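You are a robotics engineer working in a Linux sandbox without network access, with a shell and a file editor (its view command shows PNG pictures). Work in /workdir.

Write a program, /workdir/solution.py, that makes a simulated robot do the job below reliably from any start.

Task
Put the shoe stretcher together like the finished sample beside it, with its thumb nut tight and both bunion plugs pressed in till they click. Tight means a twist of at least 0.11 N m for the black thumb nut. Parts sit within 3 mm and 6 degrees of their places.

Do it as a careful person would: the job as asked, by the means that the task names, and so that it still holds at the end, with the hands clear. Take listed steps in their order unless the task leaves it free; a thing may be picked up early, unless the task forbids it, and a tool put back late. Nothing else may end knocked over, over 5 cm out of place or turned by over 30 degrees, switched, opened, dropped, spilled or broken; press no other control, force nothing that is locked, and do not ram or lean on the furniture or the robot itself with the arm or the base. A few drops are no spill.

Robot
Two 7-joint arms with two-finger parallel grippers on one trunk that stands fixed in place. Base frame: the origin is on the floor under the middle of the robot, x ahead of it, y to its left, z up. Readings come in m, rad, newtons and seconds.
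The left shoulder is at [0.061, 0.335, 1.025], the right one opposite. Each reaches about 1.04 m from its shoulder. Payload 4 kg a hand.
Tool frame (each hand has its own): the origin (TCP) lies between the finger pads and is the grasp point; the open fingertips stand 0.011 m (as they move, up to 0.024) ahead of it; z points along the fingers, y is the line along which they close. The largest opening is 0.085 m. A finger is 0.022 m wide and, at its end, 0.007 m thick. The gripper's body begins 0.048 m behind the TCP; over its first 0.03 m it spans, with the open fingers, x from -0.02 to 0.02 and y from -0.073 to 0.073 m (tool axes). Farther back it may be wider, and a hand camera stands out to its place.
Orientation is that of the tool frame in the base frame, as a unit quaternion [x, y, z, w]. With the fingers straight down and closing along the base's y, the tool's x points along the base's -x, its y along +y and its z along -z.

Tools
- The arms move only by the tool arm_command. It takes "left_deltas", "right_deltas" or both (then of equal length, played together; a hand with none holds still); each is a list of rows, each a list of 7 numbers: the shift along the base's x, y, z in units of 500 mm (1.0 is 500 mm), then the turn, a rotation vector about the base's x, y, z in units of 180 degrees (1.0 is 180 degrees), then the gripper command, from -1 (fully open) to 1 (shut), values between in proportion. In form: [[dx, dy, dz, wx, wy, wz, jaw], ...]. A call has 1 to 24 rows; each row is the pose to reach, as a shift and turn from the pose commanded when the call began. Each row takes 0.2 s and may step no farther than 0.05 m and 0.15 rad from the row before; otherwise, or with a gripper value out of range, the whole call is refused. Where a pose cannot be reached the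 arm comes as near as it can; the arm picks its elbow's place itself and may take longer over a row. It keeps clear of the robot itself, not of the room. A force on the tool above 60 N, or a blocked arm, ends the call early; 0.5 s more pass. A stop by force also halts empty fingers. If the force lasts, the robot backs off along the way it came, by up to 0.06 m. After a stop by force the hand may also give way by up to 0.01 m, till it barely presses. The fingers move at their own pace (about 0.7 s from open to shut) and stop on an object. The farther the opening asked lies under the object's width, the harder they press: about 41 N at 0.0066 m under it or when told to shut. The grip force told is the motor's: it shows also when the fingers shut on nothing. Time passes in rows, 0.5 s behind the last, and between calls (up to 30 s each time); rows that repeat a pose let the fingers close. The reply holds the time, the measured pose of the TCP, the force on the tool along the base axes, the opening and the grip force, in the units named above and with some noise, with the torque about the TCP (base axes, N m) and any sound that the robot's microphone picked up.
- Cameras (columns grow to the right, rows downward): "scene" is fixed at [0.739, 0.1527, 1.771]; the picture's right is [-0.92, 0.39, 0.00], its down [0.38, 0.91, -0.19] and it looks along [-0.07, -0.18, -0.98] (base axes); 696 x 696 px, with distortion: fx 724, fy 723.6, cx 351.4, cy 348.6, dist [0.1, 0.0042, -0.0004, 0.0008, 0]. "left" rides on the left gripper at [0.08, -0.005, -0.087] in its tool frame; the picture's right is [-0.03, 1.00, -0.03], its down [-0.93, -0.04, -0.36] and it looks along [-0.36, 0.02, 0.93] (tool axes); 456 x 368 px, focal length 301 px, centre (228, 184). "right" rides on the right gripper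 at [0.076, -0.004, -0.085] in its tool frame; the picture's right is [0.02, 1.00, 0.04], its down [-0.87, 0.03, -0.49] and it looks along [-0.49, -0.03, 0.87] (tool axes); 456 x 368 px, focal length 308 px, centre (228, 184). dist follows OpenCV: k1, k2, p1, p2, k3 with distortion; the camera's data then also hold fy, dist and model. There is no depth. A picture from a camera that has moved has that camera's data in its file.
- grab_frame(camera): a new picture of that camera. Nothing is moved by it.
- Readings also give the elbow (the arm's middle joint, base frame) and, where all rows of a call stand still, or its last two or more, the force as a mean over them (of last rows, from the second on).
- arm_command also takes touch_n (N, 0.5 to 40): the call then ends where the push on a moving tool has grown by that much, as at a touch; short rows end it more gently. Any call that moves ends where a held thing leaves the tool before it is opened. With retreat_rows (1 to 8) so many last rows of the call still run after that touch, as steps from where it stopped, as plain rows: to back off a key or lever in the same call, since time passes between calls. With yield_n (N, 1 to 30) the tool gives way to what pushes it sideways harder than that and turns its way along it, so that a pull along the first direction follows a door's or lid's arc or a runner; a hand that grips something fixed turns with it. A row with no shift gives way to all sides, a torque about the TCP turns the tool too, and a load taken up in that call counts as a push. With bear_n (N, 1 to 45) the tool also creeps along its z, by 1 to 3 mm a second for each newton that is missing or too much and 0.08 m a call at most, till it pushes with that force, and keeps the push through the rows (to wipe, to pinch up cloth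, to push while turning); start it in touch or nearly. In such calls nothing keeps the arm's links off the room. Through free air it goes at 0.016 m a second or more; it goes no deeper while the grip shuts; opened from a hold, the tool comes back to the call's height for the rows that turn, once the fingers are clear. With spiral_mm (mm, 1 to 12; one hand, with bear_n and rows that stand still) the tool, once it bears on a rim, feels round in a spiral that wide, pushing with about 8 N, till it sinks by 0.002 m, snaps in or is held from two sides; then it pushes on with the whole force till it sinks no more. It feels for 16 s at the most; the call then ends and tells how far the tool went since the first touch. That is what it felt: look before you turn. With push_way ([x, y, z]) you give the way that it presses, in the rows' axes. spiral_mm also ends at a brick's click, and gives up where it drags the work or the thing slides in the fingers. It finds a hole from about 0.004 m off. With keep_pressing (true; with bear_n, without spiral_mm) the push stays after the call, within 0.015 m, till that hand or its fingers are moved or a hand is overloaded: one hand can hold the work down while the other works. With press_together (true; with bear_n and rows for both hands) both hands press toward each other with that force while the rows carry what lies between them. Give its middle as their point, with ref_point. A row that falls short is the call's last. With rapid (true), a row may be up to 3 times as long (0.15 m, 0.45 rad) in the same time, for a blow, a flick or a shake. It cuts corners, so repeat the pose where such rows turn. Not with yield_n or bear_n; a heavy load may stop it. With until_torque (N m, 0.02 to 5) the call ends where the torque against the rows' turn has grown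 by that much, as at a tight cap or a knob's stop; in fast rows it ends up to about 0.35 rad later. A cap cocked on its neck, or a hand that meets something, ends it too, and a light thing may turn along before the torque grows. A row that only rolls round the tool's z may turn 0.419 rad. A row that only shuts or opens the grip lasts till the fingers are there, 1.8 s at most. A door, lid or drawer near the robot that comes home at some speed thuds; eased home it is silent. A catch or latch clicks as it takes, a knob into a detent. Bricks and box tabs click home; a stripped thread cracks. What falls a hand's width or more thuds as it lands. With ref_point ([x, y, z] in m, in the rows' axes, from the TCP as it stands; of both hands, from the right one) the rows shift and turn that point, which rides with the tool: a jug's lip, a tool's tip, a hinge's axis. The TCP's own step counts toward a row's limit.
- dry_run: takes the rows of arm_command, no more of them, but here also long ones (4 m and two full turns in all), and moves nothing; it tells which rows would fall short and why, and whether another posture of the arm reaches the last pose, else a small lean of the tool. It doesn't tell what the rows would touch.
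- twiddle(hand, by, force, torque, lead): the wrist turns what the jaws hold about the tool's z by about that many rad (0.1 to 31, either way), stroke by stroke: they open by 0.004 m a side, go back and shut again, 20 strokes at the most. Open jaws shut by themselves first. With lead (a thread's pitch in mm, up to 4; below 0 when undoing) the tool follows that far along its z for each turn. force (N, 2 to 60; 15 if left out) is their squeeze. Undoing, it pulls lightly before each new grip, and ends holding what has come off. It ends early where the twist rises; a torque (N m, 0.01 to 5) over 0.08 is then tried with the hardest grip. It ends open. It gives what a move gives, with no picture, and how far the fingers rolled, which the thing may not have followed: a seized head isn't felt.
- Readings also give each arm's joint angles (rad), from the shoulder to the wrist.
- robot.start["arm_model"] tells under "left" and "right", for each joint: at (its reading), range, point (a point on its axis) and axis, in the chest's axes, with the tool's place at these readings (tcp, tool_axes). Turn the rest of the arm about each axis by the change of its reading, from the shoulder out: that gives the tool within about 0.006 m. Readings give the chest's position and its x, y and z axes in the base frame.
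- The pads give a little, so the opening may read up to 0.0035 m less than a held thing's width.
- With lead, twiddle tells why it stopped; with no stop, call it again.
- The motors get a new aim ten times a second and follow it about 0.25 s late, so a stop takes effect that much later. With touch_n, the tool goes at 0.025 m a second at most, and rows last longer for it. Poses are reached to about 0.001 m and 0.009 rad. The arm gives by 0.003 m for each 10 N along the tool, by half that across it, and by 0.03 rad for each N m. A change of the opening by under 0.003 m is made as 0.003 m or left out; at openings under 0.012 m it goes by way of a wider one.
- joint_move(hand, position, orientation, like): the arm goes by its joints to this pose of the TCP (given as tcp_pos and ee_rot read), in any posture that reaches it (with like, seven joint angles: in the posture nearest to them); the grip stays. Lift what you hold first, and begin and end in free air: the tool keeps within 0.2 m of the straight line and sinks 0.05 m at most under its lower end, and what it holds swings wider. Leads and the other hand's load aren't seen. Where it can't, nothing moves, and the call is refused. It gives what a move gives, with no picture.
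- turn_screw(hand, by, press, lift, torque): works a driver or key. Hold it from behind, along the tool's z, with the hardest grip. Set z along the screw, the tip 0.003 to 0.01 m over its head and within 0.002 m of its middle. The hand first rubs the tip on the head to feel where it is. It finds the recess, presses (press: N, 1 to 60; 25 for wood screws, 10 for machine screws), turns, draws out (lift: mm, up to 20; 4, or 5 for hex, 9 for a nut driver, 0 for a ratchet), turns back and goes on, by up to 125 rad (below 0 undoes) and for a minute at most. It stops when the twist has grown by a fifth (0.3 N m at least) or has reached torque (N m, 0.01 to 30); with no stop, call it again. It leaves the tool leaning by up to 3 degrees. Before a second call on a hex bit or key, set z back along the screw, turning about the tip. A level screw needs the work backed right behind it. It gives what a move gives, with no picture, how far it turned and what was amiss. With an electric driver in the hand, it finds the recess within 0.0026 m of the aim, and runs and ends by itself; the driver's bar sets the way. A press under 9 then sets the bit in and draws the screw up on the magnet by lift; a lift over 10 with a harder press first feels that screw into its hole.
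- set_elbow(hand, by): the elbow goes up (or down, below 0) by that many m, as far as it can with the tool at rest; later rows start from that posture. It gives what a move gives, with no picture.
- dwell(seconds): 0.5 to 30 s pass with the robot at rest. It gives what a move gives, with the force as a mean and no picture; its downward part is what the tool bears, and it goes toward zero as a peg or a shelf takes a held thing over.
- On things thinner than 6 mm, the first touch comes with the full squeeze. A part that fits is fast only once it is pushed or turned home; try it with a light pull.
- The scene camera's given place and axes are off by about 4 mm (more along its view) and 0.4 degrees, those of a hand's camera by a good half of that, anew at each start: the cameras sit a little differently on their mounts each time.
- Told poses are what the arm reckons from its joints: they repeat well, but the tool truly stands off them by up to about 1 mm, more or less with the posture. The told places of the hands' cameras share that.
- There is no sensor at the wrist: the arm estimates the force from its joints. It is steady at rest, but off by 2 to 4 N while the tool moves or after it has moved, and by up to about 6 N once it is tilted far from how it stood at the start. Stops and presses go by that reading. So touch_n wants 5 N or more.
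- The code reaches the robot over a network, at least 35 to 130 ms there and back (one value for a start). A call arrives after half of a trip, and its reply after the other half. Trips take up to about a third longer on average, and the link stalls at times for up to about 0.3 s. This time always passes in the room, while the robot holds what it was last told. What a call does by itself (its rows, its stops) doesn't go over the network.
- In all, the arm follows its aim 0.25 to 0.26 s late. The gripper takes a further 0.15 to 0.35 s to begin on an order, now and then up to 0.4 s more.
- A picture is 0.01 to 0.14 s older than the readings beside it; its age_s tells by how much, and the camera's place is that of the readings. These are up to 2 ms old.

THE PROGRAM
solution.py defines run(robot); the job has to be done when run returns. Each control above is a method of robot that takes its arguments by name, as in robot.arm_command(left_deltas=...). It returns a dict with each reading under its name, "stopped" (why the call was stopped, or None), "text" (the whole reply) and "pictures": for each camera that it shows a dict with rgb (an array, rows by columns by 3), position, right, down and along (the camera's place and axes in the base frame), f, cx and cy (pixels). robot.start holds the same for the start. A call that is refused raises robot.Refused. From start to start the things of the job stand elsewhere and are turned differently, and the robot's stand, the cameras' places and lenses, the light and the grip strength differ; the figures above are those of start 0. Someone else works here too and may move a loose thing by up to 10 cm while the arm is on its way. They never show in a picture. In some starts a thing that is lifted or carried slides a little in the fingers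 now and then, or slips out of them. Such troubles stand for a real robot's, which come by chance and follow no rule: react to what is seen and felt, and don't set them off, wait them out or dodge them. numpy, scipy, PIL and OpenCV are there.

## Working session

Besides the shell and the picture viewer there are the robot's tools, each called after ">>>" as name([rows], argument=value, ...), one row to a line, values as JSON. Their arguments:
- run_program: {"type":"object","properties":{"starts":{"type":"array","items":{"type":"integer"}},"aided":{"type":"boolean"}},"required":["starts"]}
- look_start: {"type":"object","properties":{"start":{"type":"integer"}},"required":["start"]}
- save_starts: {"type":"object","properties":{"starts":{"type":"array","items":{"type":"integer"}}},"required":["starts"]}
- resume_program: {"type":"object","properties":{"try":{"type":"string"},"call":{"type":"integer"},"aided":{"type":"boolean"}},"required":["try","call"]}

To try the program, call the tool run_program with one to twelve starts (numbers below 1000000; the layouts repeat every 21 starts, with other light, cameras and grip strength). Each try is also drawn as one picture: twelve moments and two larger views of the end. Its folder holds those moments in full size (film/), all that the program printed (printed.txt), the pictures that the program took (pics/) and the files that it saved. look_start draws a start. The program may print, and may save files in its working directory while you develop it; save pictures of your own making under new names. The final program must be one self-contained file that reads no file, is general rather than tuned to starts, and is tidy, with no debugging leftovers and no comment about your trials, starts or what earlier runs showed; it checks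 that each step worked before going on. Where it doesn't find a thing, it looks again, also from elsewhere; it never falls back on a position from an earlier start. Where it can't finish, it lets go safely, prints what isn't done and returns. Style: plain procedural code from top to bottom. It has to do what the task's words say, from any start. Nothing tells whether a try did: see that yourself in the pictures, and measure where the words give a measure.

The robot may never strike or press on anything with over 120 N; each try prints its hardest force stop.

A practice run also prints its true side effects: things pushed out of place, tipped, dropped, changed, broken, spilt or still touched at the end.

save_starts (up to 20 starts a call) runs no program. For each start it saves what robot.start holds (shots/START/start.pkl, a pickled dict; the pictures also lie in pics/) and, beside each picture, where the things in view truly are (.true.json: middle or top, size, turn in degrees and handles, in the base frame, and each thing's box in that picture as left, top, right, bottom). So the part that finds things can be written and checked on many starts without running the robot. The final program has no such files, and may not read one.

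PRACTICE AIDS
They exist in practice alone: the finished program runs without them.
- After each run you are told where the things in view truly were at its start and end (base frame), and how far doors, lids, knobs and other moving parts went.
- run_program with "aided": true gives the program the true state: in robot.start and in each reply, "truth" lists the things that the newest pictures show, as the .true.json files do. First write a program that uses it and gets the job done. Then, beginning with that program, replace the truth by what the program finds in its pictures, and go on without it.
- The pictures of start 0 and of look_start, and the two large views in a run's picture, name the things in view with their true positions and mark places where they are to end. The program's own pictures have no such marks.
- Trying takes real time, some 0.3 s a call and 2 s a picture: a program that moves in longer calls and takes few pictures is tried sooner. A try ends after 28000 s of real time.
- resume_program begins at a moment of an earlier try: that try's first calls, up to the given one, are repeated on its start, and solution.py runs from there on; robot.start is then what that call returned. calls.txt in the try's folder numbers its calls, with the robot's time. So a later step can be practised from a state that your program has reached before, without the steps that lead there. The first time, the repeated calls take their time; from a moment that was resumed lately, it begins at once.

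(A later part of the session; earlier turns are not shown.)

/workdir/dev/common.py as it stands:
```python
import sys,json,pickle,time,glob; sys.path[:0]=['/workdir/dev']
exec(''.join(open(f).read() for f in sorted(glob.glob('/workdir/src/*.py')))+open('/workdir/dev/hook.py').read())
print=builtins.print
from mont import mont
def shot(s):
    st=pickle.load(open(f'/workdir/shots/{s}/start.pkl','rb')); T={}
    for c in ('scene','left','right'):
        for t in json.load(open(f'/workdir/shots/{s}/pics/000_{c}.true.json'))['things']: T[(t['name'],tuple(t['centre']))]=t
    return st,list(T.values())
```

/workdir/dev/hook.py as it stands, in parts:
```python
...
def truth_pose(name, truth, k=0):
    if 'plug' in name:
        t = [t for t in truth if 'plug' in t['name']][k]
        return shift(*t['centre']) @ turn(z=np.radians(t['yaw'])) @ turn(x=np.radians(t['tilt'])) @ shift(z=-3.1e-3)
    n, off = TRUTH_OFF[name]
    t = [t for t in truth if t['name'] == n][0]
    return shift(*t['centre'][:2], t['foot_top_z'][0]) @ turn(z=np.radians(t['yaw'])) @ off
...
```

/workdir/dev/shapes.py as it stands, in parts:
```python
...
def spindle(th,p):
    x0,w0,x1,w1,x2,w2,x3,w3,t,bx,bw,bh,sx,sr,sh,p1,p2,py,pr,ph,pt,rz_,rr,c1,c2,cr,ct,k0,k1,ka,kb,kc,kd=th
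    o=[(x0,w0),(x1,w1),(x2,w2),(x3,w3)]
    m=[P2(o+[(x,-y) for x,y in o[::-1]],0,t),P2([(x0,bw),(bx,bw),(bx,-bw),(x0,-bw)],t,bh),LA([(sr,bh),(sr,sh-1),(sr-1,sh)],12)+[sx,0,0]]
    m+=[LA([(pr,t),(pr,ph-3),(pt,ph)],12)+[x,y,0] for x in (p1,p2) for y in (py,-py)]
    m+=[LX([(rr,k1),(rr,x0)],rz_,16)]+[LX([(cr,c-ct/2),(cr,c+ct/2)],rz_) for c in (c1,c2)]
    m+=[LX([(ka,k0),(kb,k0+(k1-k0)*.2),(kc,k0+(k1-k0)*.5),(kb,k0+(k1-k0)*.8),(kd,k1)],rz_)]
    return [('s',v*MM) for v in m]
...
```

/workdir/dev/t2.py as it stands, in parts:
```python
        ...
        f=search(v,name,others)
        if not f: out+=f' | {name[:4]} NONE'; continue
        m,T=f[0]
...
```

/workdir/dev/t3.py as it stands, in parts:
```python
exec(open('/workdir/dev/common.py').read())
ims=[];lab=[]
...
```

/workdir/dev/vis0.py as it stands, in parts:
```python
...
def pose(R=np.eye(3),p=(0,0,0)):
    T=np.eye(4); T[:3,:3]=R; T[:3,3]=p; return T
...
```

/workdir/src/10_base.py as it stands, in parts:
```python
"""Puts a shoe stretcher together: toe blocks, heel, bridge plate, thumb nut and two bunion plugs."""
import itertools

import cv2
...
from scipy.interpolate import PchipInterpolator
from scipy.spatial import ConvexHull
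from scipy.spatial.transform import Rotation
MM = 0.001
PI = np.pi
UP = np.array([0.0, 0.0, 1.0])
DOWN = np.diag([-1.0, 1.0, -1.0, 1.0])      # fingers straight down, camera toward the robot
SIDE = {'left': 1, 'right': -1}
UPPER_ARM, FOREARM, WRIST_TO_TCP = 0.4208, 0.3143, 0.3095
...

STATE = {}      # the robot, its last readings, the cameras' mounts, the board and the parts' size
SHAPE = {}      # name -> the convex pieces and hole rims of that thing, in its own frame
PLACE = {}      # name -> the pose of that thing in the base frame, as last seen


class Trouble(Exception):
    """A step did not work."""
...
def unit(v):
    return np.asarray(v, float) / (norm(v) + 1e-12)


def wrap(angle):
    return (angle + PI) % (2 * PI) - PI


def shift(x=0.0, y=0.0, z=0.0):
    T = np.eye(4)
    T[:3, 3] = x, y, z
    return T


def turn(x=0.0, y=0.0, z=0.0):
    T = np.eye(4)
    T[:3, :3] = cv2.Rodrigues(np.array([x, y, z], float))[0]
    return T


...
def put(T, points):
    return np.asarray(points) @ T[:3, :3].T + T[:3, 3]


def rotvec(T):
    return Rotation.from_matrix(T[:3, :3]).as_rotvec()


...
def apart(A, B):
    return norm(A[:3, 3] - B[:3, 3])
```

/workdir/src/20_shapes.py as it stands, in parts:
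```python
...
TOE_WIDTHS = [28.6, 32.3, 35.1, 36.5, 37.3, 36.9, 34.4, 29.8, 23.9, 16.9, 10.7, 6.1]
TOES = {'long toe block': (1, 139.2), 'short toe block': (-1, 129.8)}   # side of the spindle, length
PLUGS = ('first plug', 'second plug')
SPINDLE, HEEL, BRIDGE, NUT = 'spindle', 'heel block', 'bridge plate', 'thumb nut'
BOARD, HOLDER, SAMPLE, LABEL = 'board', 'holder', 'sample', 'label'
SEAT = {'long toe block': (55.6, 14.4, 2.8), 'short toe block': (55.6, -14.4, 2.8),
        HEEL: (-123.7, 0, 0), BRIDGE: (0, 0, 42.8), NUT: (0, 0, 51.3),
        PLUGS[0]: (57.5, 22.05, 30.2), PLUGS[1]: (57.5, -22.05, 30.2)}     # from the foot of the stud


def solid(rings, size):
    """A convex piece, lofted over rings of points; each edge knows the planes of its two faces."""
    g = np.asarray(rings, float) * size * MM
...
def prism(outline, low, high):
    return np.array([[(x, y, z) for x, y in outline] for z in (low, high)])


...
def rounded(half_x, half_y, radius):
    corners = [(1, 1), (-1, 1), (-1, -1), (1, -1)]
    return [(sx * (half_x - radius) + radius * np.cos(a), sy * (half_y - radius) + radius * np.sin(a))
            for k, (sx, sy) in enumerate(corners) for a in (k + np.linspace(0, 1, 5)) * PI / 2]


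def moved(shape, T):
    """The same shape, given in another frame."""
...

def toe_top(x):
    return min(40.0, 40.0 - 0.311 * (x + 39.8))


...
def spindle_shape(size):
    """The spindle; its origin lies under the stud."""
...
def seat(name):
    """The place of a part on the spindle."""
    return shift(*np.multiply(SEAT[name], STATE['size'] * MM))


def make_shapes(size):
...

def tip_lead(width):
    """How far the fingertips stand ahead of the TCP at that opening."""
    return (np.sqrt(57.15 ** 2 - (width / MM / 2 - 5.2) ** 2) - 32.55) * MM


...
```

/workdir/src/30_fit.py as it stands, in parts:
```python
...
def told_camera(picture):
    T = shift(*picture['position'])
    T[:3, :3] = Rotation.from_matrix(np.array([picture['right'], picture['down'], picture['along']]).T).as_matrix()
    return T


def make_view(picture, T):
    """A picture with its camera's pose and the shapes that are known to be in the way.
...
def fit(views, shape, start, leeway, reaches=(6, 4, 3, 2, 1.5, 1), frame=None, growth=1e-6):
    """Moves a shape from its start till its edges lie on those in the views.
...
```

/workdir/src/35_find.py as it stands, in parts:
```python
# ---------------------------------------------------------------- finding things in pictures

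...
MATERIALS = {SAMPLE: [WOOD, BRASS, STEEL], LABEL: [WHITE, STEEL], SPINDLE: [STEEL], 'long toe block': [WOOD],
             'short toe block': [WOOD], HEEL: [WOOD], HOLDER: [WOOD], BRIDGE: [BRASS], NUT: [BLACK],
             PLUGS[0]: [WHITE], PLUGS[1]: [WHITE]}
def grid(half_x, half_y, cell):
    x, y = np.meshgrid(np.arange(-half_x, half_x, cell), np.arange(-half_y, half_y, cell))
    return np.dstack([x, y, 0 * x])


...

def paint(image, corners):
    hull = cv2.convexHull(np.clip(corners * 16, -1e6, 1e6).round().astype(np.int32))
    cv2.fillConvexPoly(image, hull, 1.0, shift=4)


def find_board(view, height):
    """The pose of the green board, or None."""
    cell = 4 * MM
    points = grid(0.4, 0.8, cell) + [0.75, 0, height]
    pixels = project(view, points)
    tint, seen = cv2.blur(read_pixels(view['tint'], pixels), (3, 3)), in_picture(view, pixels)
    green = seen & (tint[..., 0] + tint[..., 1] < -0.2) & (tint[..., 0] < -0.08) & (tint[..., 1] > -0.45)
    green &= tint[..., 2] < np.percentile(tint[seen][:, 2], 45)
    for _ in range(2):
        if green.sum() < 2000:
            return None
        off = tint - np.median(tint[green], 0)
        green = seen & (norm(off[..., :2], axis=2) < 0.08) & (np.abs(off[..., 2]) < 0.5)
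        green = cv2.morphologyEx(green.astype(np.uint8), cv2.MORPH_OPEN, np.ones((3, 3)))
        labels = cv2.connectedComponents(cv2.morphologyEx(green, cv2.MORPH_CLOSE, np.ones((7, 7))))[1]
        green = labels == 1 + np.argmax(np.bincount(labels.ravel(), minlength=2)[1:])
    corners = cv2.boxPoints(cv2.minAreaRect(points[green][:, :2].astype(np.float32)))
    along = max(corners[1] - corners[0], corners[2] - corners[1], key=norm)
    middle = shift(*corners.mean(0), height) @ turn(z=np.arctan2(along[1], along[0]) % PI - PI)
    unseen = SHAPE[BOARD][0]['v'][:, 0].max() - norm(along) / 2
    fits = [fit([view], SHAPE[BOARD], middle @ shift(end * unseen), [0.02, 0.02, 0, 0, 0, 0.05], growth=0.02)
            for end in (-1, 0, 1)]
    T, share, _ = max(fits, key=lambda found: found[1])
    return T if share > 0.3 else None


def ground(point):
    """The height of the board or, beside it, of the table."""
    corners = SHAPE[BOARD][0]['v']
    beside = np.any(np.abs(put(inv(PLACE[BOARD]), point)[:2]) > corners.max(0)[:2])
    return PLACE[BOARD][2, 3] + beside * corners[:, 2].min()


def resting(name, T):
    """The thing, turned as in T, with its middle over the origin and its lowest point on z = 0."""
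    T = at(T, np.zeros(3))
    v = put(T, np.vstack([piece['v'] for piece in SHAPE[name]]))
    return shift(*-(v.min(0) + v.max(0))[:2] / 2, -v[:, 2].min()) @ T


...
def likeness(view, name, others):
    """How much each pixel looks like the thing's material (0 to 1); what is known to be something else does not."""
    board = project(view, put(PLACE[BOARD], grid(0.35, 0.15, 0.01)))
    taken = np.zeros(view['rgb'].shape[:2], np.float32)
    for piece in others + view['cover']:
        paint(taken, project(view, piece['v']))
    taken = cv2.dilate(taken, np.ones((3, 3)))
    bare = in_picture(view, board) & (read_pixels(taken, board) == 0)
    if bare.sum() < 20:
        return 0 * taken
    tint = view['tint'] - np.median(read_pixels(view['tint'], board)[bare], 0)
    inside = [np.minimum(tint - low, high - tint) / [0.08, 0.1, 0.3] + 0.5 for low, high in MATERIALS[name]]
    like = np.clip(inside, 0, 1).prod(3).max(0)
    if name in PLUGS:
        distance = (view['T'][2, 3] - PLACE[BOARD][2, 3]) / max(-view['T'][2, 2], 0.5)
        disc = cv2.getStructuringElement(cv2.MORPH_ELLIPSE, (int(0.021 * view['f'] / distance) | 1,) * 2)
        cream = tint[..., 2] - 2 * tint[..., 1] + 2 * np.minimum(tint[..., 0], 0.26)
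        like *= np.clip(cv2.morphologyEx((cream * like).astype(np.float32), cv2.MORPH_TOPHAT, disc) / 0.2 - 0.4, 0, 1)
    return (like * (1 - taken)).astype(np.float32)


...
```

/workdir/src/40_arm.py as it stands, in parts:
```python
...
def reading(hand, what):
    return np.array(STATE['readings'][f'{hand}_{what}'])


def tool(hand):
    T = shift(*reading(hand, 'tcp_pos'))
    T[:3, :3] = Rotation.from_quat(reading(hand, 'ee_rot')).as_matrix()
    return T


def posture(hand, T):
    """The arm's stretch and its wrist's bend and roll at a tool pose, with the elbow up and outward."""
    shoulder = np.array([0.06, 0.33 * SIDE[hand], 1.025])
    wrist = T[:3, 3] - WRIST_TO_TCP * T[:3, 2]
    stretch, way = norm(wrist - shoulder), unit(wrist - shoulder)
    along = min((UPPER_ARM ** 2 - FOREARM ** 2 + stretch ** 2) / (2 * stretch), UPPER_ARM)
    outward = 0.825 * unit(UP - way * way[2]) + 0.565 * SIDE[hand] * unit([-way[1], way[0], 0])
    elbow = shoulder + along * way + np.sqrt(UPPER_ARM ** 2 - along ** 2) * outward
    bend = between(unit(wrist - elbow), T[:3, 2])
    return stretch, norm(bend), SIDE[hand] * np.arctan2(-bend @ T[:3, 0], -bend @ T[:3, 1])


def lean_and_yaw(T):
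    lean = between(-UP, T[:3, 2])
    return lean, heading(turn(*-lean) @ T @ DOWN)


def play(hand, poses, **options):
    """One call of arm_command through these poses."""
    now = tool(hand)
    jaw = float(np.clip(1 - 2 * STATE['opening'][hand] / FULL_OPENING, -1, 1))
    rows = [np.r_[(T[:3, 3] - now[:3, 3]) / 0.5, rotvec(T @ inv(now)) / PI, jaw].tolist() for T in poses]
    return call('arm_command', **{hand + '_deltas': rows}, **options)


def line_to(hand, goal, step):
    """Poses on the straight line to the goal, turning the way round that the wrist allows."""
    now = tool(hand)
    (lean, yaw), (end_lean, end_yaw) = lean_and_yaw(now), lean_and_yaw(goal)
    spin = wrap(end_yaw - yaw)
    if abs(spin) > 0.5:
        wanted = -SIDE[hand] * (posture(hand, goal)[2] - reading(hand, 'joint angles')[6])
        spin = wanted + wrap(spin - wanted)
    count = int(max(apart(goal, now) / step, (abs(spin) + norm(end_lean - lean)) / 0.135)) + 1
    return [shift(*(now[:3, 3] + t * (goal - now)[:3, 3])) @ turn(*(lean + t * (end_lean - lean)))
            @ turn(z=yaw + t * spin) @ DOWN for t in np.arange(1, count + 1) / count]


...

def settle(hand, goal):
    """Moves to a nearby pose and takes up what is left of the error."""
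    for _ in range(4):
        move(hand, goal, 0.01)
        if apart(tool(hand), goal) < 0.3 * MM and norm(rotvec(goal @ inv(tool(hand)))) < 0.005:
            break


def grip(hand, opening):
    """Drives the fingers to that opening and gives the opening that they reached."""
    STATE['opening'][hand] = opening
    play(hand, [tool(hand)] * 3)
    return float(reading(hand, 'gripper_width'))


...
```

```bash
cd /workdir && python3 - <<'E'
s=open('src/10_base.py').read()
s=s.replace("return np.asarray(v, float) / (norm(v) + 1e-12)","return np.asarray(v, float) / (norm(v, axis=-1, keepdims=True) + 1e-12)")
s=s.replace("import itertools\n","import functools\nimport itertools\n")
s=s.replace("from scipy.spatial import ConvexHull","from scipy.ndimage import maximum_filter1d\nfrom scipy.spatial import ConvexHull")
s=s.replace("""STATE = {}      # the robot, its last readings, the cameras' mounts, the board and the parts' size
""","""STATE = {}      # the robot, its last readings, the cameras' mounts, the parts' size and what is built
""")
s=s.replace("""as last seen
""","""as last seen
HELD = {}       # hand -> the name of the part in it and that part's pose in the tool frame
""")
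s+='''def tilt(T):
    return np.arccos(np.clip(T[2, 2], -1, 1))


'''
open('src/10_base.py','w').write(s)

s=open('src/20_shapes.py').read()
s=s.replace('''def toe_top(x):''','''def corners(name):
    return np.vstack([piece['v'] for piece in SHAPE[name]])


def middle(name, T):
    return put(T, (corners(name).min(0) + corners(name).max(0)) / 2)


def shapes_of(names):
    """The shapes of those things where they lie."""
    return [piece for name in names for piece in moved(SHAPE[name], PLACE[name])]


def toe_top(x):''')
s=s.replace('''def tip_lead(width):''','''def set_built(names):
    """From here on these parts count as pieces of the spindle."""
    STATE['built'] = names
    SHAPE[SPINDLE] = spindle_shape(STATE['size']) + [piece for name in names for piece in moved(SHAPE[name], seat(name))]
    for name in names:
        PLACE.pop(name, None)


def tip_lead(width):''')
open('src/20_shapes.py','w').write(s)

s=open('src/35_find.py').read()
s=s.replace("""    corners = cv2.boxPoints(cv2.minAreaRect(points[green][:, :2].astype(np.float32)))
    along = max(corners[1] - corners[0], corners[2] - corners[1], key=norm)
    middle = shift(*corners.mean(0), height) @ turn(z=np.arctan2(along[1], along[0]) % PI - PI)
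    unseen = SHAPE[BOARD][0]['v'][:, 0].max() - norm(along) / 2
    fits = [fit([view], SHAPE[BOARD], middle @ shift(end * unseen)""","""    box = cv2.boxPoints(cv2.minAreaRect(points[green][:, :2].astype(np.float32)))
    along = max(box[1] - box[0], box[2] - box[1], key=norm)
    rough = shift(*box.mean(0), height) @ turn(z=np.arctan2(along[1], along[0]) % PI - PI)
    unseen = corners(BOARD)[:, 0].max() - norm(along) / 2
    fits = [fit([view], SHAPE[BOARD], rough @ shift(end * unseen)""")
s=s.replace("""def paint(image, corners):
    hull = cv2.convexHull(np.clip(corners * 16""","""def paint(image, pixels):
    hull = cv2.convexHull(np.clip(pixels * 16""")
s=s.replace("""    corners = SHAPE[BOARD][0]['v']
    beside = np.any(np.abs(put(inv(PLACE[BOARD]), point)[:2]) > corners.max(0)[:2])
    return PLACE[BOARD][2, 3] + beside * corners[:, 2].min()""","""    beside = np.any(np.abs(put(inv(PLACE[BOARD]), point)[:2]) > corners(BOARD).max(0)[:2])
    return PLACE[BOARD][2, 3] + beside * corners(BOARD)[:, 2].min()""")
s=s.replace("v = put(T, np.vstack([piece['v'] for piece in SHAPE[name]]))","v = put(T, corners(name))")
s=s.replace("""    inside = [np.minimum(tint - low, high - tint) / [0.08, 0.1, 0.3] + 0.5 for low, high in MATERIALS[name]]
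""","""    materials = {material for part in [name] + STATE['built'] * (name == SPINDLE) for material in MATERIALS[part]}
    inside = [np.minimum(tint - low, high - tint) / [0.08, 0.1, 0.3] + 0.5 for low, high in materials]
""")
open('src/35_find.py','w').write(s)

s=open('src/40_arm.py').read()
a=s.index('def posture'); b=s.index('def lean_and_yaw')
s=s[:a]+'''def posture(hand, T):
    """The arm's stretch and its wrist's bend and roll at tool poses, with the elbow up and outward."""
    x, y, z, tcp = (T[..., :3, k] for k in range(4))
    wrist = tcp - WRIST_TO_TCP * z - shoulder(hand)
    stretch, way = norm(wrist, axis=-1, keepdims=True), unit(wrist)
    along = np.minimum((UPPER_ARM ** 2 - FOREARM ** 2 + stretch ** 2) / (2 * stretch), UPPER_ARM)
    outward = 0.825 * unit(UP - way * way[..., 2:]) + 0.565 * SIDE[hand] * unit(np.cross(UP, way))
    forearm = unit(wrist - along * way - np.sqrt(UPPER_ARM ** 2 - along ** 2) * outward)
    hinge = np.cross(z, forearm)
    return (stretch[..., 0], np.arctan2(norm(hinge, axis=-1), np.sum(forearm * z, -1)),
            SIDE[hand] * np.arctan2(np.sum(hinge * x, -1), np.sum(hinge * y, -1)))


def strain(hand, T, limit=1.0):
    """How near the arm is to its limits at tool poses; endless where it cannot reach them."""
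    stretch, bend, roll = posture(hand, T)
    use = np.abs([(stretch - 0.53) / 0.184, (bend - 1.18) / 0.75, roll / 2.65])
    return np.where(use.max(0) < limit, np.sum(use ** 6, 0), np.inf)


'''+s[b:]
s=s.replace('''def posture''','''def shoulder(hand):
    return np.array([0.06, 0.33 * SIDE[hand], 1.025])


def posture''',1)
a=s.index('def line_to'); b=s.index('def settle')
s=s[:a]+'''def line_to(hand, goal, step, split=1):
    """Poses on the straight line to the goal, turning the way round that the wrist allows."""
    now = tool(hand)
    (lean, yaw), (end_lean, end_yaw) = lean_and_yaw(now), lean_and_yaw(goal)
    spin = wrap(end_yaw - yaw)
    if abs(spin) > 0.5:
        wanted = -SIDE[hand] * (posture(hand, goal)[2] - reading(hand, 'joint angles')[6])
        spin = wanted + wrap(spin - wanted)
    count = split * (int(max(apart(goal, now) / step, (abs(spin) + norm(end_lean - lean)) / 0.13)) + 1)
    return [shift(*(now[:3, 3] + t * (goal - now)[:3, 3])) @ turn(*(lean + t * (end_lean - lean)))
            @ turn(z=yaw + t * spin) @ DOWN for t in np.arange(1, count + 1) / count]


def follow(hand, poses):
    """Moves through free air; raises Trouble where the tool does not get there."""
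    for first in range(0, len(poses), 23):
        rows = poses[first:first + 23]
        reply = play(hand, rows + rows[-1:])
        if reply['stopped']:
            raise Trouble(f'the {hand} arm was stopped: {reply["stopped"]}')
        if apart(tool(hand), rows[-1]) > 0.012 or norm(rotvec(rows[-1] @ inv(tool(hand)))) > 0.06:
            raise Trouble(f'the {hand} arm fell short')


def move(hand, goal, step=0.03):
    follow(hand, line_to(hand, goal, step))


def lower(hand, goal, force):
    """Moves slowly to the goal or to a touch; tells whether it touched."""
    while True:
        poses = line_to(hand, goal, 4 * MM if apart(tool(hand), goal) > 0.04 else 2 * MM)
        stopped = play(hand, poses[:24], touch_n=force)['stopped']
        if stopped and 'left the tool' in stopped:
            raise Trouble(f'the {hand} hand lost its part')
        if stopped or len(poses) <= 24:
            return bool(stopped)


'''+s[b:]
open('src/40_arm.py','w').write(s)
E
cat > src/50_plan.py <<'E'

# ---------------------------------------------------------------- keeping clear of things

RELIEF_CORNER, RELIEF_CELLS = np.array([0.3, -0.75]), (1500, 800)     # a cell is a millimetre wide
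BERTH = 8 * MM


def make_relief(without=()):
    """Two maps of the heights on the table: a close one for the fingers, one with a berth for all else."""
    heights = np.full(RELIEF_CELLS, ground(np.zeros(3)), np.float32)
    beyond = [solid(prism(np.add(rounded(*half, 1), centre), 0, 100), 1) for half, centre in
              (((700, 100), (0, 360)), ((100, 150), (-560, 150)), ((100, 150), (560, 150)))]
    for piece in shapes_of(set(PLACE) - set(without)) + moved(beyond, PLACE[BOARD]):
        if 'planes' in piece:
            cells = (piece['v'][:, :2] - RELIEF_CORNER) / MM
            low, high = np.maximum(cells.min(0).astype(int), 0), np.maximum(cells.max(0).astype(int) + 2, 0)
            window = heights[low[1]:high[1], low[0]:high[0]]
            if window.size:
                under = np.zeros(window.shape, np.float32)
                paint(under, cells - low)
                rows, columns = np.nonzero(under)
                roof = piece['planes'][piece['planes'][:, 2] > 0.3]
                tops = -(((np.c_[columns, rows] + low) * MM + RELIEF_CORNER) @ roof[:, :2].T + roof[:, 3]) / roof[:, 2]
                window[rows, columns] = np.maximum(window[rows, columns], tops.min(1))
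    return np.array([cv2.dilate(heights, np.ones((3, 3))), cv2.dilate(heights, np.ones((15, 15))) + BERTH])


def heights_under(relief, layer, points):
    cells = np.clip((points[..., 1::-1] - RELIEF_CORNER[::-1]) / MM + 0.5, 0, np.subtract(RELIEF_CELLS, 1)).astype(int)
    return relief[layer, cells[..., 0], cells[..., 1]]


def fill(boxes, gap):
    """Points that fill boxes, which are given in mm by their ranges in x, y and z."""
    return MM * np.array([point for box in boxes for point in itertools.product(
        *(np.linspace(low, high, int(abs(high - low) / gap) + 2) for low, high in box))])


@functools.lru_cache(None)
def hand_points(width, opening):
    """Points of a hand that shuts from an opening onto a width (mm), and the map that each one goes by."""
    tip, half = tip_lead(width * MM) / MM, opening / 2
    finger = fill([((-11, 11), (width / 2, half + 6.6), (tip - 37, tip - 3)), ((-8, 8), (width / 2, half + 6.6), (tip - 1, tip)),
                   ((-7.5, 7.5), (half + 10, half + 13.5), (tip - 44, tip - 6))], 4)
    wide = half / 4 + 65
    body = fill([((-14, 14), (-half - 30, half + 30), (tip - 60, tip - 48)), ((-20, 20), (-wide, wide), (-85, -60)),
                 ((-38, 38), (-38, 38), (-340, -90)), ((-57, 100), (-28, 28), (-120, -83)),
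                 ((-40, 75), (-55, 55), (-160, -138))], 15)
    return np.vstack([finger, finger * [1, -1, 1], body]), np.repeat([0, 1], [2 * len(finger), len(body)])


def safe_levels(hand, poses, relief):
    """For each pose, the height from which the hand and its load are well clear of everything."""
    opening = round(float(reading(hand, 'gripper_width')) / MM)
    points = hand_points(opening, opening)[0]
    if hand in HELD:
        points = np.vstack([points, put(HELD[hand][1], corners(HELD[hand][0]))])
    return np.array([T[2, 3] + 6 * MM + np.max(heights_under(relief, 1, put(T, points)) - put(T, points)[:, 2]) for T in poses])


def travel(hand, goal):
    """Goes to the goal, or as near over it as is safe. A load is carried low; an empty hand passes over everything."""
    now, relief = tool(hand), make_relief()
    goal = shift(z=max(safe_levels(hand, [goal], relief)[0] - goal[2, 3], 0)) @ goal
    path = [now] + line_to(hand, goal, 0.02 if hand in HELD else 0.035, 4)
    levels = maximum_filter1d(safe_levels(hand, path, relief), 13)[::4]
    if hand not in HELD and norm((goal - now)[:2, 3]) > 0.12:
        levels = np.maximum(levels, PLACE[BOARD][2, 3] + 0.11)
    rows = np.arange(len(levels))
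    levels = np.max(levels - 0.012 * np.abs(rows - rows[:, None]), 1)
    path = [shift(z=max(level - T[2, 3], 0)) @ T for T, level in zip(path[::4], levels)]
    if apart(path[0], now) > 2 * MM:
        move(hand, path[0], 0.02)
    follow(hand, path[1:])
    if apart(path[-1], goal) > 2 * MM:
        move(hand, goal, 0.012)


# ---------------------------------------------------------------- choosing grasps

def pinch(point, yaw, pitch, width, cost, roll=0.0):
    """A grasp from above whose pads reach down to that point (mm)."""
    T = shift(*np.multiply(point, STATE['size'] * MM)) @ shift(z=(4.9 + width / 2 * abs(roll)) * MM) @ turn(z=yaw) @ DOWN
    width *= STATE['size'] * MM
    T = T @ turn(y=pitch) @ turn(x=roll) @ shift(6 * MM * np.sign(pitch), 0, 4.9 * MM - tip_lead(width))
    return dict(T=T, width=width + abs(roll) * 0.012, cost=cost + abs(pitch) + 8 * abs(roll), square=roll == 0)


def plug_grasps(lying):
    """Grasps of a plug's head from all round, and, for one that lies in a tight place, from end to end."""
    size = STATE['size'] * MM
    grasps = []
    for spin, pitch, offset, depth in itertools.product(
            (0, PI) if lying else np.arange(12) * PI / 6, (0, 0.4, 1.15, 1.31, 1.57, 1.9, 2.35, -1.57, -1.9, -2.35),
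            (6, 3.5, 1, -5), (3.8, 6)):
        T = shift(z=4.5 * size) @ turn(z=spin) @ DOWN @ turn(y=pitch) @ shift(offset * MM, 0, depth * MM - tip_lead(15 * size))
        cost = 0.08 * abs(offset - (6 if 1 < pitch < 1.5 else 0)) - 0.05 * depth + 0.3 * (pitch == 0.4)
        grasps.append(dict(T=T, width=15.5 * size, cost=cost, square=True))
    for spin, flip, offset in itertools.product((PI / 2, -PI / 2) * lying, (0, PI), (0, 6, -6)):
        T = shift(z=3 * size) @ turn(z=spin) @ turn(x=PI / 2) @ turn(z=flip) @ shift(offset * MM, 0, 6 * MM - tip_lead(21 * size))
        grasps.append(dict(T=T, width=21.4 * size, cost=3 + abs(offset) / 10, square=False))
    return grasps


def grasps_of(name):
    """Ways to take a thing: the tool's pose in its frame, its width there, a cost, and whether the hold is square."""
    halves, pitches, each = (0, PI), (0, 0.3, -0.3, 0.55, -0.55), itertools.product
    if name in TOES:
        return [pinch((x, 10 * TOES[name][0], z), yaw, pitch, 37, abs(x + 8) / 25 + z / 40, roll)
                for (x, z), yaw, pitch, roll in each(((-8, 6), (-8, 15), (-28, 8), (10, 5), (6, 11)), halves, pitches,
                                                     (0, 0.25, -0.25, 0.45, -0.45))]
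    if name == HEEL:
        return [pinch(point, yaw + across, pitch, width, cost) for (point, across, width, cost), yaw, pitch in
                each((((8, 0, 25), 0, 51.5, 0), ((0, 0, 33), PI / 2, 47.6, 0.6)), halves, pitches)]
    if name == BRIDGE:
        return [pinch((0, 0, 1.5), yaw + across, pitch, width, cost) for (across, width, cost), yaw, pitch in
                each(((PI / 2, 24.4, 0), (0, 44, 0.3)), halves, pitches)]
    if name == NUT:
        return [pinch((0, 0, 2), yaw, pitch, 24.7, 0) for yaw, pitch in each(np.arange(16) * PI / 8, pitches + (1.3, -1.3))]
    if name == SPINDLE:
        return [pinch((x, 0, 10), yaw, pitch, 8, 0) for x, yaw, pitch in each((-48, -70), halves, pitches)]
    return plug_grasps(bool(abs(PLACE[name][2, 2]) < 0.9))


def grasp_costs(hand, poses, grasps, relief=None, spare=6 * MM):
    """What each grasp (columns) costs with the thing at each pose (rows); endless where the hand cannot go.

    With a relief, the hand must be clear of it with that much opening to spare.
    """
    tools = np.reshape(poses, (-1, 1, 4, 4)) @ np.reshape([grasp['T'] for grasp in grasps], (-1, 4, 4))
    costs = strain(hand, tools) + [grasp['cost'] / 2 for grasp in grasps]
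    if relief is not None:
        for row, column in np.argwhere(np.isfinite(costs)):
            width = grasps[column]['width']
            points, layers = hand_points(round(width / MM), round((width + spare) / MM))
            points = put(tools[row, column], points)
            if np.any(points[:, 2] < heights_under(relief, layers, points) + 0.3 * MM):
                costs[row, column] = np.inf
    return costs


def ways_to_take(hand, name):
    """The grasps that are open to the hand where the thing lies, each with the opening to come down with."""
    T, grasps, relief = PLACE[name], grasps_of(name), make_relief([name])
    hover = put(T, corners(name))[:, 2].min() - ground(middle(name, T))
    relief += hover if abs(hover) < 4 * MM else 0
    ways = {}
    for spare, extra in ((7 * MM, 1.2), (12 * MM, 0.4), (18 * MM, 0)):
        costs = grasp_costs(hand, [T], grasps, relief, spare + 2 * MM)[0]
        for k in np.flatnonzero(np.isfinite(costs)):
            ways[k] = dict(grasps[k], opening=grasps[k]['width'] + spare, cost=grasps[k]['cost'] + 2 * (costs[k] + extra))
    return list(ways.values())


def seats(name):
    """The poses on the spindle in which a part may be let go."""
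    count = 24 if name in PLUGS + (NUT,) else 2 if name == BRIDGE else 1
    return np.array([shift(z=LET_GO[name] * MM) @ seat(name) @ turn(z=a) for a in np.arange(count) * 2 * PI / count])


def best_carry(ways, poses, relief):
    """The cheapest (hand, grasp, pose) that brings a thing to one of the poses, or None."""
    best, least = None, np.inf
    for hand, grasps in ways.items():
        costs = grasp_costs(hand, poses, grasps, relief)
        if costs.min(initial=np.inf) < least:
            row, column = np.unravel_index(costs.argmin(), costs.shape)
            best, least = (hand, grasps[column], poses[row]), costs.min()
    return best


def least_costs(ways, poses):
    """For each pose of a thing, the cost of the cheapest of these grasps, by the arms' reach alone."""
    return np.min([grasp_costs(hand, poses, grasps).min(1, initial=np.inf) for hand, grasps in ways.items()], 0)


def square(grasps):
    return [grasp for grasp in grasps if grasp['square']]


def ways_to_seat(hand, name):
    """The grasps with which the hand could put the part on the spindle."""
    grasps = square(plug_grasps(True) if name in PLUGS else grasps_of(name))
    costs = grasp_costs(hand, PLACE[SPINDLE] @ seats(name), grasps, make_relief([name])).min(0)
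    return [dict(grasp, cost=grasp['cost'] + 2 * cost) for grasp, cost in zip(grasps, costs) if np.isfinite(cost)]


def footprint(points, margin):
    """Points that cover the ground under these, and a margin round it."""
    hull = ConvexHull(points[:, :2]).equations
    cover = grid(0.3, 0.3, 6 * MM).reshape(-1, 3)
    return cover[np.max(cover[:, :2] @ hull[:, :2].T + hull[:, 2], 1) < margin]


def on_board(points, border):
    return np.all(np.abs(put(inv(PLACE[BOARD]), points))[:, :2] < corners(BOARD).max(0)[:2] - border)


def is_free(points, relief):
    return heights_under(relief, 1, points).max() < PLACE[BOARD][2, 3] + BERTH + 2 * MM


def plan_stopover(name, near, ways, onward=None):
    """(hand, grasp, pose) that lays a part on a free spot of the board, where one of the onward grasps can take it."""
    lying = resting(name, turn(y=PI / 2 if name in PLUGS else 0))
    relief, under = make_relief([name]), footprint(put(lying, corners(name)), 10 * MM)
    spots = np.array([PLACE[BOARD] @ shift(*point) for point in grid(0.33, 0.13, 0.025).reshape(-1, 3)])
    spots = (spots[:, None] @ [turn(z=a) for a in np.arange(12) * PI / 6]).reshape(-1, 4, 4)
    poses = [T @ lying for T in spots if on_board(put(T, under), 0.04 if name in PLUGS else 0) and is_free(put(T, under), relief)]
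    costs = least_costs(ways, poses) + (least_costs(onward, poses) if onward else 0) + [4 * apart(T, near) for T in poses]
    for k in np.argsort(costs)[:min(np.isfinite(costs).sum(), 400)]:
        carry = best_carry(ways, [shift(z=2 * MM) @ poses[k]], relief)
        if carry and (not onward or any(np.isfinite(grasp_costs(hand, [poses[k]], grasps, relief, 24 * MM)).any()
                                        for hand, grasps in onward.items())):
            return carry[:2] + (poses[k],)
    return None


def upright_grasps(point, width):
    """Poses of a hand that stands straight over a point of the spindle, with its fingertips there."""
    return [pinch(point, yaw, 0, width, 0) for yaw in np.arange(12) * PI / 6]


def knob_grasps():
    """Poses of a hand that stands round the knob and leans away from the nut."""
    width = 38.2 * STATE['size'] * MM
    knob = shift(*np.multiply([-205.5, 0, 19.5], STATE['size'] * MM))
    return [dict(T=knob @ turn(x=roll) @ turn(y=-lean) @ turn(z=yaw) @ DOWN @ shift(z=8 * MM - tip_lead(width)),
                 width=width, cost=4 * abs(roll) + 2 * abs(lean - 0.5))
            for roll, lean, yaw in itertools.product((0, 0.2, -0.2), (0.3, 0.5, 0.7), (0, PI))]


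def nut_and_knob_hands():
    return ('right', 'left') if PLACE[SPINDLE][1, 0] < 0 else ('left', 'right')


def plan_slide(name):
    """(hand, grasp, pose) that slides the spindle to where that part, the nut and the plugs can be worked on."""
    now, relief = PLACE[SPINDLE], make_relief([SPINDLE])
    ways = {hand: ways_to_take(hand, SPINDLE) for hand in SIDE}
    steps = np.array([(x, y, a) for x, y, _ in grid(0.16, 0.3, 0.02).reshape(-1, 3) for a in (0, 0.2, -0.2, 0.4, -0.4)])
    poses = np.array([shift(x, y) @ now @ turn(z=a) for x, y, a in steps])
    nut_hand, knob_hand = nut_and_knob_hands()
    costs = least_costs(ways, poses) + norm(steps * [4, 4, 1], axis=1) + np.where(norm(steps[:, :2], axis=1) < 0.01, np.inf, 0)
    costs += least_costs({nut_hand: upright_grasps(SEAT[NUT], 25)}, poses) + least_costs({knob_hand: knob_grasps()}, poses)
    for plug in PLUGS:
        costs += least_costs(dict.fromkeys(SIDE, upright_grasps(SEAT[plug], 0)), poses)
    if name in TOES or name == HEEL:
        costs += least_costs(dict.fromkeys(SIDE, square(grasps_of(name))), poses @ seat(name))
    solids = [piece['v'] for piece in SHAPE[SPINDLE] if 'planes' in piece]
    body = np.vstack([footprint(v, 0) for v in solids] + [v[::4] for v in solids])
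    finished = footprint(corners(SAMPLE), 12 * MM)
    for k in np.argsort(costs)[:np.isfinite(costs).sum()]:
        if on_board(put(poses[k], finished), 0) and is_free(put(poses[k], finished), relief):
            stages = [shift(x, y) @ now @ turn(z=a) for x, y, a in np.linspace(0.1, 1, 19)[:, None] * steps[k]]
            if max(heights_under(relief, 0, put(T, body)).max() for T in stages) < now[2, 3] + 4 * MM:
                for hand, grasps in ways.items():
                    worst = grasp_costs(hand, stages[::2], grasps, relief).max(0)
                    if np.isfinite(worst).any():
                        return hand, grasps[worst.argmin()], poses[k]
    return None


E
python3 - <<'E'
s=open('/workdir/src/20_shapes.py').read()
s=s.replace("""# from the foot of the stud
""","""# from the foot of the stud
# How high over its seat a part meets its pins, stud or hole, and from how high it may be let go.
MEETS = {**dict.fromkeys(TOES, 18.5), HEEL: 30, BRIDGE: 21, NUT: 12.5, **dict.fromkeys(PLUGS, 8)}
LET_GO = {**dict.fromkeys(TOES, 13.5), HEEL: 3, BRIDGE: 3, NUT: 8, **dict.fromkeys(PLUGS, 5)}
""")
open('/workdir/src/20_shapes.py','w').write(s)
E
cat > dev/t4.py <<'E'
exec(open('/workdir/dev/common.py').read())
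def setup(s):
    st,tr=shot(s); PLACE.clear(); STATE['built']=[]
    make_shapes([t for t in tr if 'spindle' in t['name']][0]['size'][0]/.315); k=STATE['size']
    S=truth_pose(SPINDLE,tr)
    b=[t for t in tr if 'board' in t['name']]
    p=st['pictures']['scene']
    B=shift(*b[0]['centre'][:2],S[2,3])@turn(z=np.radians(b[0]['yaw'])) if b else find_board(make_view(p,told_camera(p)),S[2,3])
    PLACE.update({BOARD:B,HOLDER:B@shift(.083*k,-.115*k),SAMPLE:B@shift(-.142*k,.1205*k)})
    for n in [SPINDLE]+list(SEAT):
        try: T=truth_pose(n,tr,PLUGS.index(n) if n in PLUGS else 0)
        except IndexError: continue
        PLACE[n]=T@turn(z=PI/2) if n in PLUGS else T
for s in eval(sys.argv[1]):
    setup(s); out=f'{s}:'; t0=time.time()
    for name in list(SEAT):
        if name not in PLACE: set_built(STATE['built']+[name]); continue
        out+=f' | {name[:4]}'
        for _ in range(3):
            ways={h:ways_to_take(h,name) for h in SIDE}
            c=best_carry({h:square(g) for h,g in ways.items()},PLACE[SPINDLE]@seats(name),make_relief([name]))
            if c: out+=f' {c[0][0]}{grasp_costs(c[0],[c[2]],[c[1]])[0,0]:.1f}'; break
            on={h:ways_to_seat(h,name) for h in SIDE}
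            if not any(ways.values()): out+=' NOTAKE'; break
            c=any(on.values()) and plan_stopover(name,PLACE[name],ways,on)
            if c: out+=f' relay{c[0][0]}{apart(c[2],PLACE[name]):.2f}'+'' *c[1]['square']+'!'*(not c[1]['square']); PLACE[name]=c[2]; continue
            c=plan_slide(name)
            if c: out+=f' slide{c[0][0]}{apart(c[2],PLACE[SPINDLE]):.2f}'; PLACE[SPINDLE]=c[2]; continue
            out+=' FAIL'; break
        set_built(STATE['built']+[name])
        if name==NUT or name in PLUGS:
            a,b=nut_and_knob_hands(); R=make_relief(); S=[PLACE[SPINDLE]]
            okk=(best_carry({a:upright_grasps(SEAT[NUT],25)},S,None) and best_carry({b:knob_grasps()},S,make_relief([SPINDLE]))) if name==NUT else best_carry(dict.fromkeys(SIDE,upright_grasps(SEAT[name],0)),S,None)
            if not okk:
                c=plan_slide(name)
                if c: out+=f' Slide{c[0][0]}{apart(c[2],PLACE[SPINDLE]):.2f}'; PLACE[SPINDLE]=c[2]
                else: out+=' NOSLIDE'
    print(out,round(time.time()-t0),flush=True)
E
export OMP_NUM_THREADS=1 OPENBLAS_NUM_THREADS=1; (python3 dev/t4.py 'range(0,10)' > /tmp/a.txt 2>&1 &) ; python3 dev/t4.py 'range(10,21)' > /tmp/b.txt 2>&1; sleep 8; cat /tmp/a.txt /tmp/b.txt | sed 's/0\././g'
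```

```text
0: | long FAIL | shor r1.1 | heel l1.2 | brid r.7 | thum r.5 Slidel.06 | firs r1.1 | seco r1.0 3
1: | long r1.7 | shor r1.6 | heel relayl.03 r.9 | brid r.5 | thum r.5 | firs slider.08 slider.04 slider.02 | seco slider.02 r1.7 6
2: | long r.7 | shor r.6 | heel l1.1 | brid r.5 | thum r.3 | firs r.5 | seco slider.07 slidel.02 slidel.02 5
3: | long relayr.02 l1.6 | shor relayr.08 l1.3 | heel l.6 | brid l.4 | thum l.4 Slidel.15 | firs slidel.02 l1.4 | seco NOTAKE 6
4: | long relayr.02! r1.3 | shor relayr.06 r1.7 | heel l1.0 | brid l.8 | thum l1.4 | firs FAIL | seco NOTAKE 4
5: | long r2.0 | shor r.6 | heel l1.5 | brid r.4 | thum NOTAKE | firs NOTAKE | seco r.5 3
6: | long slidel.08 relayr.17 r1.1 | shor r2.0 | heel l.9 | brid r.5 | thum r.3 | firs r.5 | seco NOTAKE 3
7: | long r.5 | shor r.7 | heel l1.3 | brid r.3 | thum r.1 | firs slidel.04 slidel.02 slidel.02 | seco slidel.02 slidel.02 slidel.02 8
8: | long relayr.04 l.9 | shor r2.5 | heel l.4 | brid l.5 | thum l.4 Slidel.12 | firs NOTAKE | seco r.7 3
9: | long r1.6 | shor r.5 | heel l1.1 | brid r.6 | thum r.3 | firs slider.10 slidel.02 slidel.02 | seco r.3 4
10: | long r1.3 | shor r2.4 | heel l.6 | brid r.4 | thum r.3 | firs slidel.06 NOTAKE | seco slidel.02 slidel.06 slidel.02 6
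11: | long slidel.07 r.6 | shor r.5 | heel l1.4 | brid r.7 | thum r.1 | firs slidel.02 slidel.02 slidel.02 | seco slidel.02 slidel.02 slidel.02 11
12: | long r.2 | shor r.7 | heel l.5 | brid r.3 | thum r.1 | firs NOTAKE | seco r.6 2
13: | long r.9 | shor relayr.06 l1.1 | heel l.4 | brid l.4 | thum r.3 | firs slidel.08 NOTAKE | seco slidel.02 slidel.06 slidel.02 8
14: | long r1.2 | shor r.4 | heel l.3 | brid r.3 | thum r.3 | firs slidel.03 slidel.02 slidel.02 | seco r.4 6
15: | long r.5 | shor r1.1 | heel l.4 | brid r.3 | thum r.3 | firs r.3 | seco r.8 2
16: | long l.9 | shor relayr.04 l1.7 | heel l.1 | brid l.5 | thum l.4 Slidel.13 | firs slidel.02 slidel.02 slidel.02 | seco r.7 6
17: | long r.3 | shor r.6 | heel l1.2 | brid r.3 | thum r.1 Slidel.03 | firs r2.2 | seco r.6 2
18: | long r.8 | shor r1.0 | heel l.7 | brid r.3 | thum r.2 | firs NOTAKE | seco r.5 2
19: | long r.2 | shor r1.0 | heel r.5 | brid r.1 | thum r.0 | firs slidel.02 slidel.02 slidel.02 | seco r.6 5
20: | long r2.0 | shor r.8 | heel r1.5 | brid r.4 | thum r.5 Slider.04 | firs r.5 | seco NOTAKE 3
```

```bash
cd /workdir && cat > dev/t5.py <<'E'
import sys; sys.argv=['','[]']
exec(open('/workdir/dev/t4.py').read())
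def why(hand,pose,g,relief,spare=.006):
    T=pose@g['T']; P,L=hand_points(round(g['width']/MM),round((g['width']+spare)/MM)); Q=put(T,P); d=Q[:,2]-heights_under(relief,L,Q)
    return float(strain(hand,T)), round(d.min()*1000,1), (P[d.argmin()]*1000).round(), (put(inv(PLACE[SPINDLE]),Q[d.argmin()])*1000).round()
setup(0); n='long toe block'; R=make_relief([n])
for g in square(grasps_of(n))[:10]: print(why('right',PLACE[SPINDLE]@seats(n)[0],g,R),np.round(posture('right',PLACE[SPINDLE]@seats(n)[0]@g['T']),2))
setup(19); set_built(list(SEAT)[:5]); n=PLUGS[0]; R=make_relief([n])
keys=list(itertools.product((0,), (0, 0.4, 1.15, 1.31, 1.57),(6, 3.5, 1, -5), (3.8, 6)))
for k,g in zip(keys,plug_grasps(True)):
    w=[why('right',P,g,R) for P in PLACE[SPINDLE]@seats(n)]; w=[x for x in w if np.isfinite(x[0])]
    if w and k[2]>0 and k[1]!=.4: print(k,len(w),max(w,key=lambda x:x[1]),why('right',PLACE[BOARD]@shift(.25,-.05)@resting(n,turn(y=PI/2)),g,R)[1:3])
E
python3 dev/t5.py
```

```text
(inf, np.float64(19.4), array([ -8., -18.,  23.]), array([55.,  6., 22.])) [0.76 1.66 1.24]
(inf, np.float64(19.1), array([ -8., -18.,  23.]), array([47.,  6., 22.])) [0.73 1.45 1.31]
(inf, np.float64(19.1), array([  8., -18.,  23.]), array([46.,  6., 22.])) [0.79 1.76 1.17]
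(inf, np.float64(19.1), array([ -8., -18.,  23.]), array([46.,  6., 22.])) [0.72 1.28 1.45]
(inf, np.float64(16.3), array([ 20., -28., -60.]), array([-6., -4., 86.])) [0.82 1.85 1.13]
(inf, np.float64(19.4), array([-8., 18., 23.]), array([39.,  6., 22.])) [ 0.76  1.66 -1.9 ]
(inf, np.float64(19.1), array([-8., 18., 23.]), array([46.,  6., 22.])) [ 0.79  1.76 -1.97]
(inf, np.float64(19.1), array([ 8., 18., 23.]), array([47.,  6., 22.])) [ 0.73  1.45 -1.83]
(inf, np.float64(16.3), array([-20.,  28., -60.]), array([-6., -4., 86.])) [ 0.82  1.85 -2.01]
(inf, np.float64(17.1), array([100.,  28., -83.]), array([180.,  -4.,  64.])) [ 0.72  1.28 -1.69]
(0, 0, 6, 3.8) 21 (0.1559155171989161, np.float64(5.2), array([-8., -8., 25.]), array([53., 28., 35.])) (np.float64(-51.4), array([-57., -28., -95.]))
(0, 0, 6, 6) 21 (0.1553870976083208, np.float64(3.0), array([-8., -8., 25.]), array([53., 28., 33.])) (np.float64(-51.4), array([-57., -28., -95.]))
(0, 0, 3.5, 3.8) 21 (0.15649072627919736, np.float64(4.2), array([-8., -8., 25.]), array([50., 28., 35.])) (np.float64(-53.9), array([-57., -28., -95.]))
(0, 0, 3.5, 6) 21 (0.15597716485852692, np.float64(2.0), array([-8., -8., 25.]), array([50., 28., 33.])) (np.float64(-53.9), array([-57., -28., -95.]))
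(0, 0, 1, 3.8) 21 (0.28117046199088647, np.float64(3.5), array([-8., 14., 25.]), array([49.,  8., 35.])) (np.float64(-56.4), array([-57., -28., -95.]))
(0, 0, 1, 6) 21 (0.2810109142071579, np.float64(1.3), array([-8., 14., 25.]), array([49.,  8., 33.])) (np.float64(-56.4), array([-57., -28., -95.]))
(0, 1.15, 6, 3.8) 9 (0.43912548641631477, np.float64(4.9), array([-11., -17.,  22.]), array([58.,  5., 34.])) (np.float64(-342.8), array([ -38.,  -38., -340.]))
(0, 1.15, 6, 6) 10 (0.4360350694408275, np.float64(3.4), array([-11., -17.,  22.]), array([56.,  5., 33.])) (np.float64(-340.7), array([ -38.,  -38., -340.]))
(0, 1.15, 3.5, 3.8) 9 (0.4463955936541488, np.float64(2.9), array([-11., -17.,  22.]), array([59.,  5., 32.])) (np.float64(-343.8), array([ -38.,  -38., -340.]))
(0, 1.15, 3.5, 6) 9 (0.4432179668374531, np.float64(1.4), array([-11., -17.,  22.]), array([57.,  5., 31.])) (np.float64(-341.8), array([ -38.,  -38., -340.]))
(0, 1.15, 1, 3.8) 9 (0.45387664514924164, np.float64(1.0), array([-11., -17.,  22.]), array([60.,  5., 30.])) (np.float64(-344.8), array([ -38.,  -38., -340.]))
(0, 1.15, 1, 6) 9 (0.45060885951343355, np.float64(-0.6), array([-11., -17.,  22.]), array([58.,  5., 29.])) (np.float64(-342.8), array([ -38.,  -38., -340.]))
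(0, 1.31, 6, 3.8) 8 (1.0735567990756916, np.float64(-0.2), array([-11., -17.,  22.]), array([42., 13., 34.])) (np.float64(-357.2), array([ -38.,  -38., -340.]))
(0, 1.31, 6, 6) 8 (1.066748243112917, np.float64(-1.0), array([-11., -17.,  22.]), array([41., 14., 33.])) (np.float64(-355.1), array([ -38.,  -38., -340.]))
(0, 1.31, 3.5, 3.8) 8 (1.0666505493935103, np.float64(-2.3), array([-11., -17.,  22.]), array([42., 12., 32.])) (np.float64(-357.9), array([ -38.,  -38., -340.]))
(0, 1.31, 3.5, 6) 8 (1.0601207182726846, np.float64(-3.1), array([-11., -17.,  22.]), array([41., 14., 31.])) (np.float64(-355.7), array([ -38.,  -38., -340.]))
(0, 1.31, 1, 3.8) 7 (1.0597723972541706, np.float64(-4.7), array([-11., -17.,  22.]), array([43., 12., 29.])) (np.float64(-358.5), array([ -38.,  -38., -340.]))
(0, 1.31, 1, 6) 8 (1.0535235457390097, np.float64(-5.5), array([-11., -17.,  22.]), array([41., 13., 29.])) (np.float64(-356.4), array([ -38.,  -38., -340.]))
(0, 1.57, 6, 3.8) 3 (0.9901686467989549, np.float64(-19.9), array([-57., -28., -83.]), array([ 56., -86., -12.])) (np.float64(-361.2), array([ -38.,  -38., -340.]))
(0, 1.57, 6, 6) 3 (0.9792761657258661, np.float64(-19.9), array([-57., -28., -83.]), array([ 56., -84., -12.])) (np.float64(-359.0), array([ -38.,  -38., -340.]))
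(0, 1.57, 3.5, 3.8) 3 (0.9817737091503302, np.float64(-22.4), array([-57., -28., -83.]), array([ 56., -86., -14.])) (np.float64(-361.2), array([ -38.,  -38., -340.]))
(0, 1.57, 3.5, 6) 3 (0.9715437276752975, np.float64(-22.4), array([-57., -28., -83.]), array([ 56., -84., -14.])) (np.float64(-359.0), array([ -38.,  -38., -340.]))
(0, 1.57, 1, 3.8) 3 (0.9739045611562378, np.float64(-24.9), array([-57., -28., -83.]), array([ 56., -86., -17.])) (np.float64(-361.2), array([ -38.,  -38., -340.]))
(0, 1.57, 1, 6) 3 (0.9643095210531837, np.float64(-24.9), array([-57., -28., -83.]), array([ 56., -84., -17.])) (np.float64(-359.0), array([ -38.,  -38., -340.]))
```

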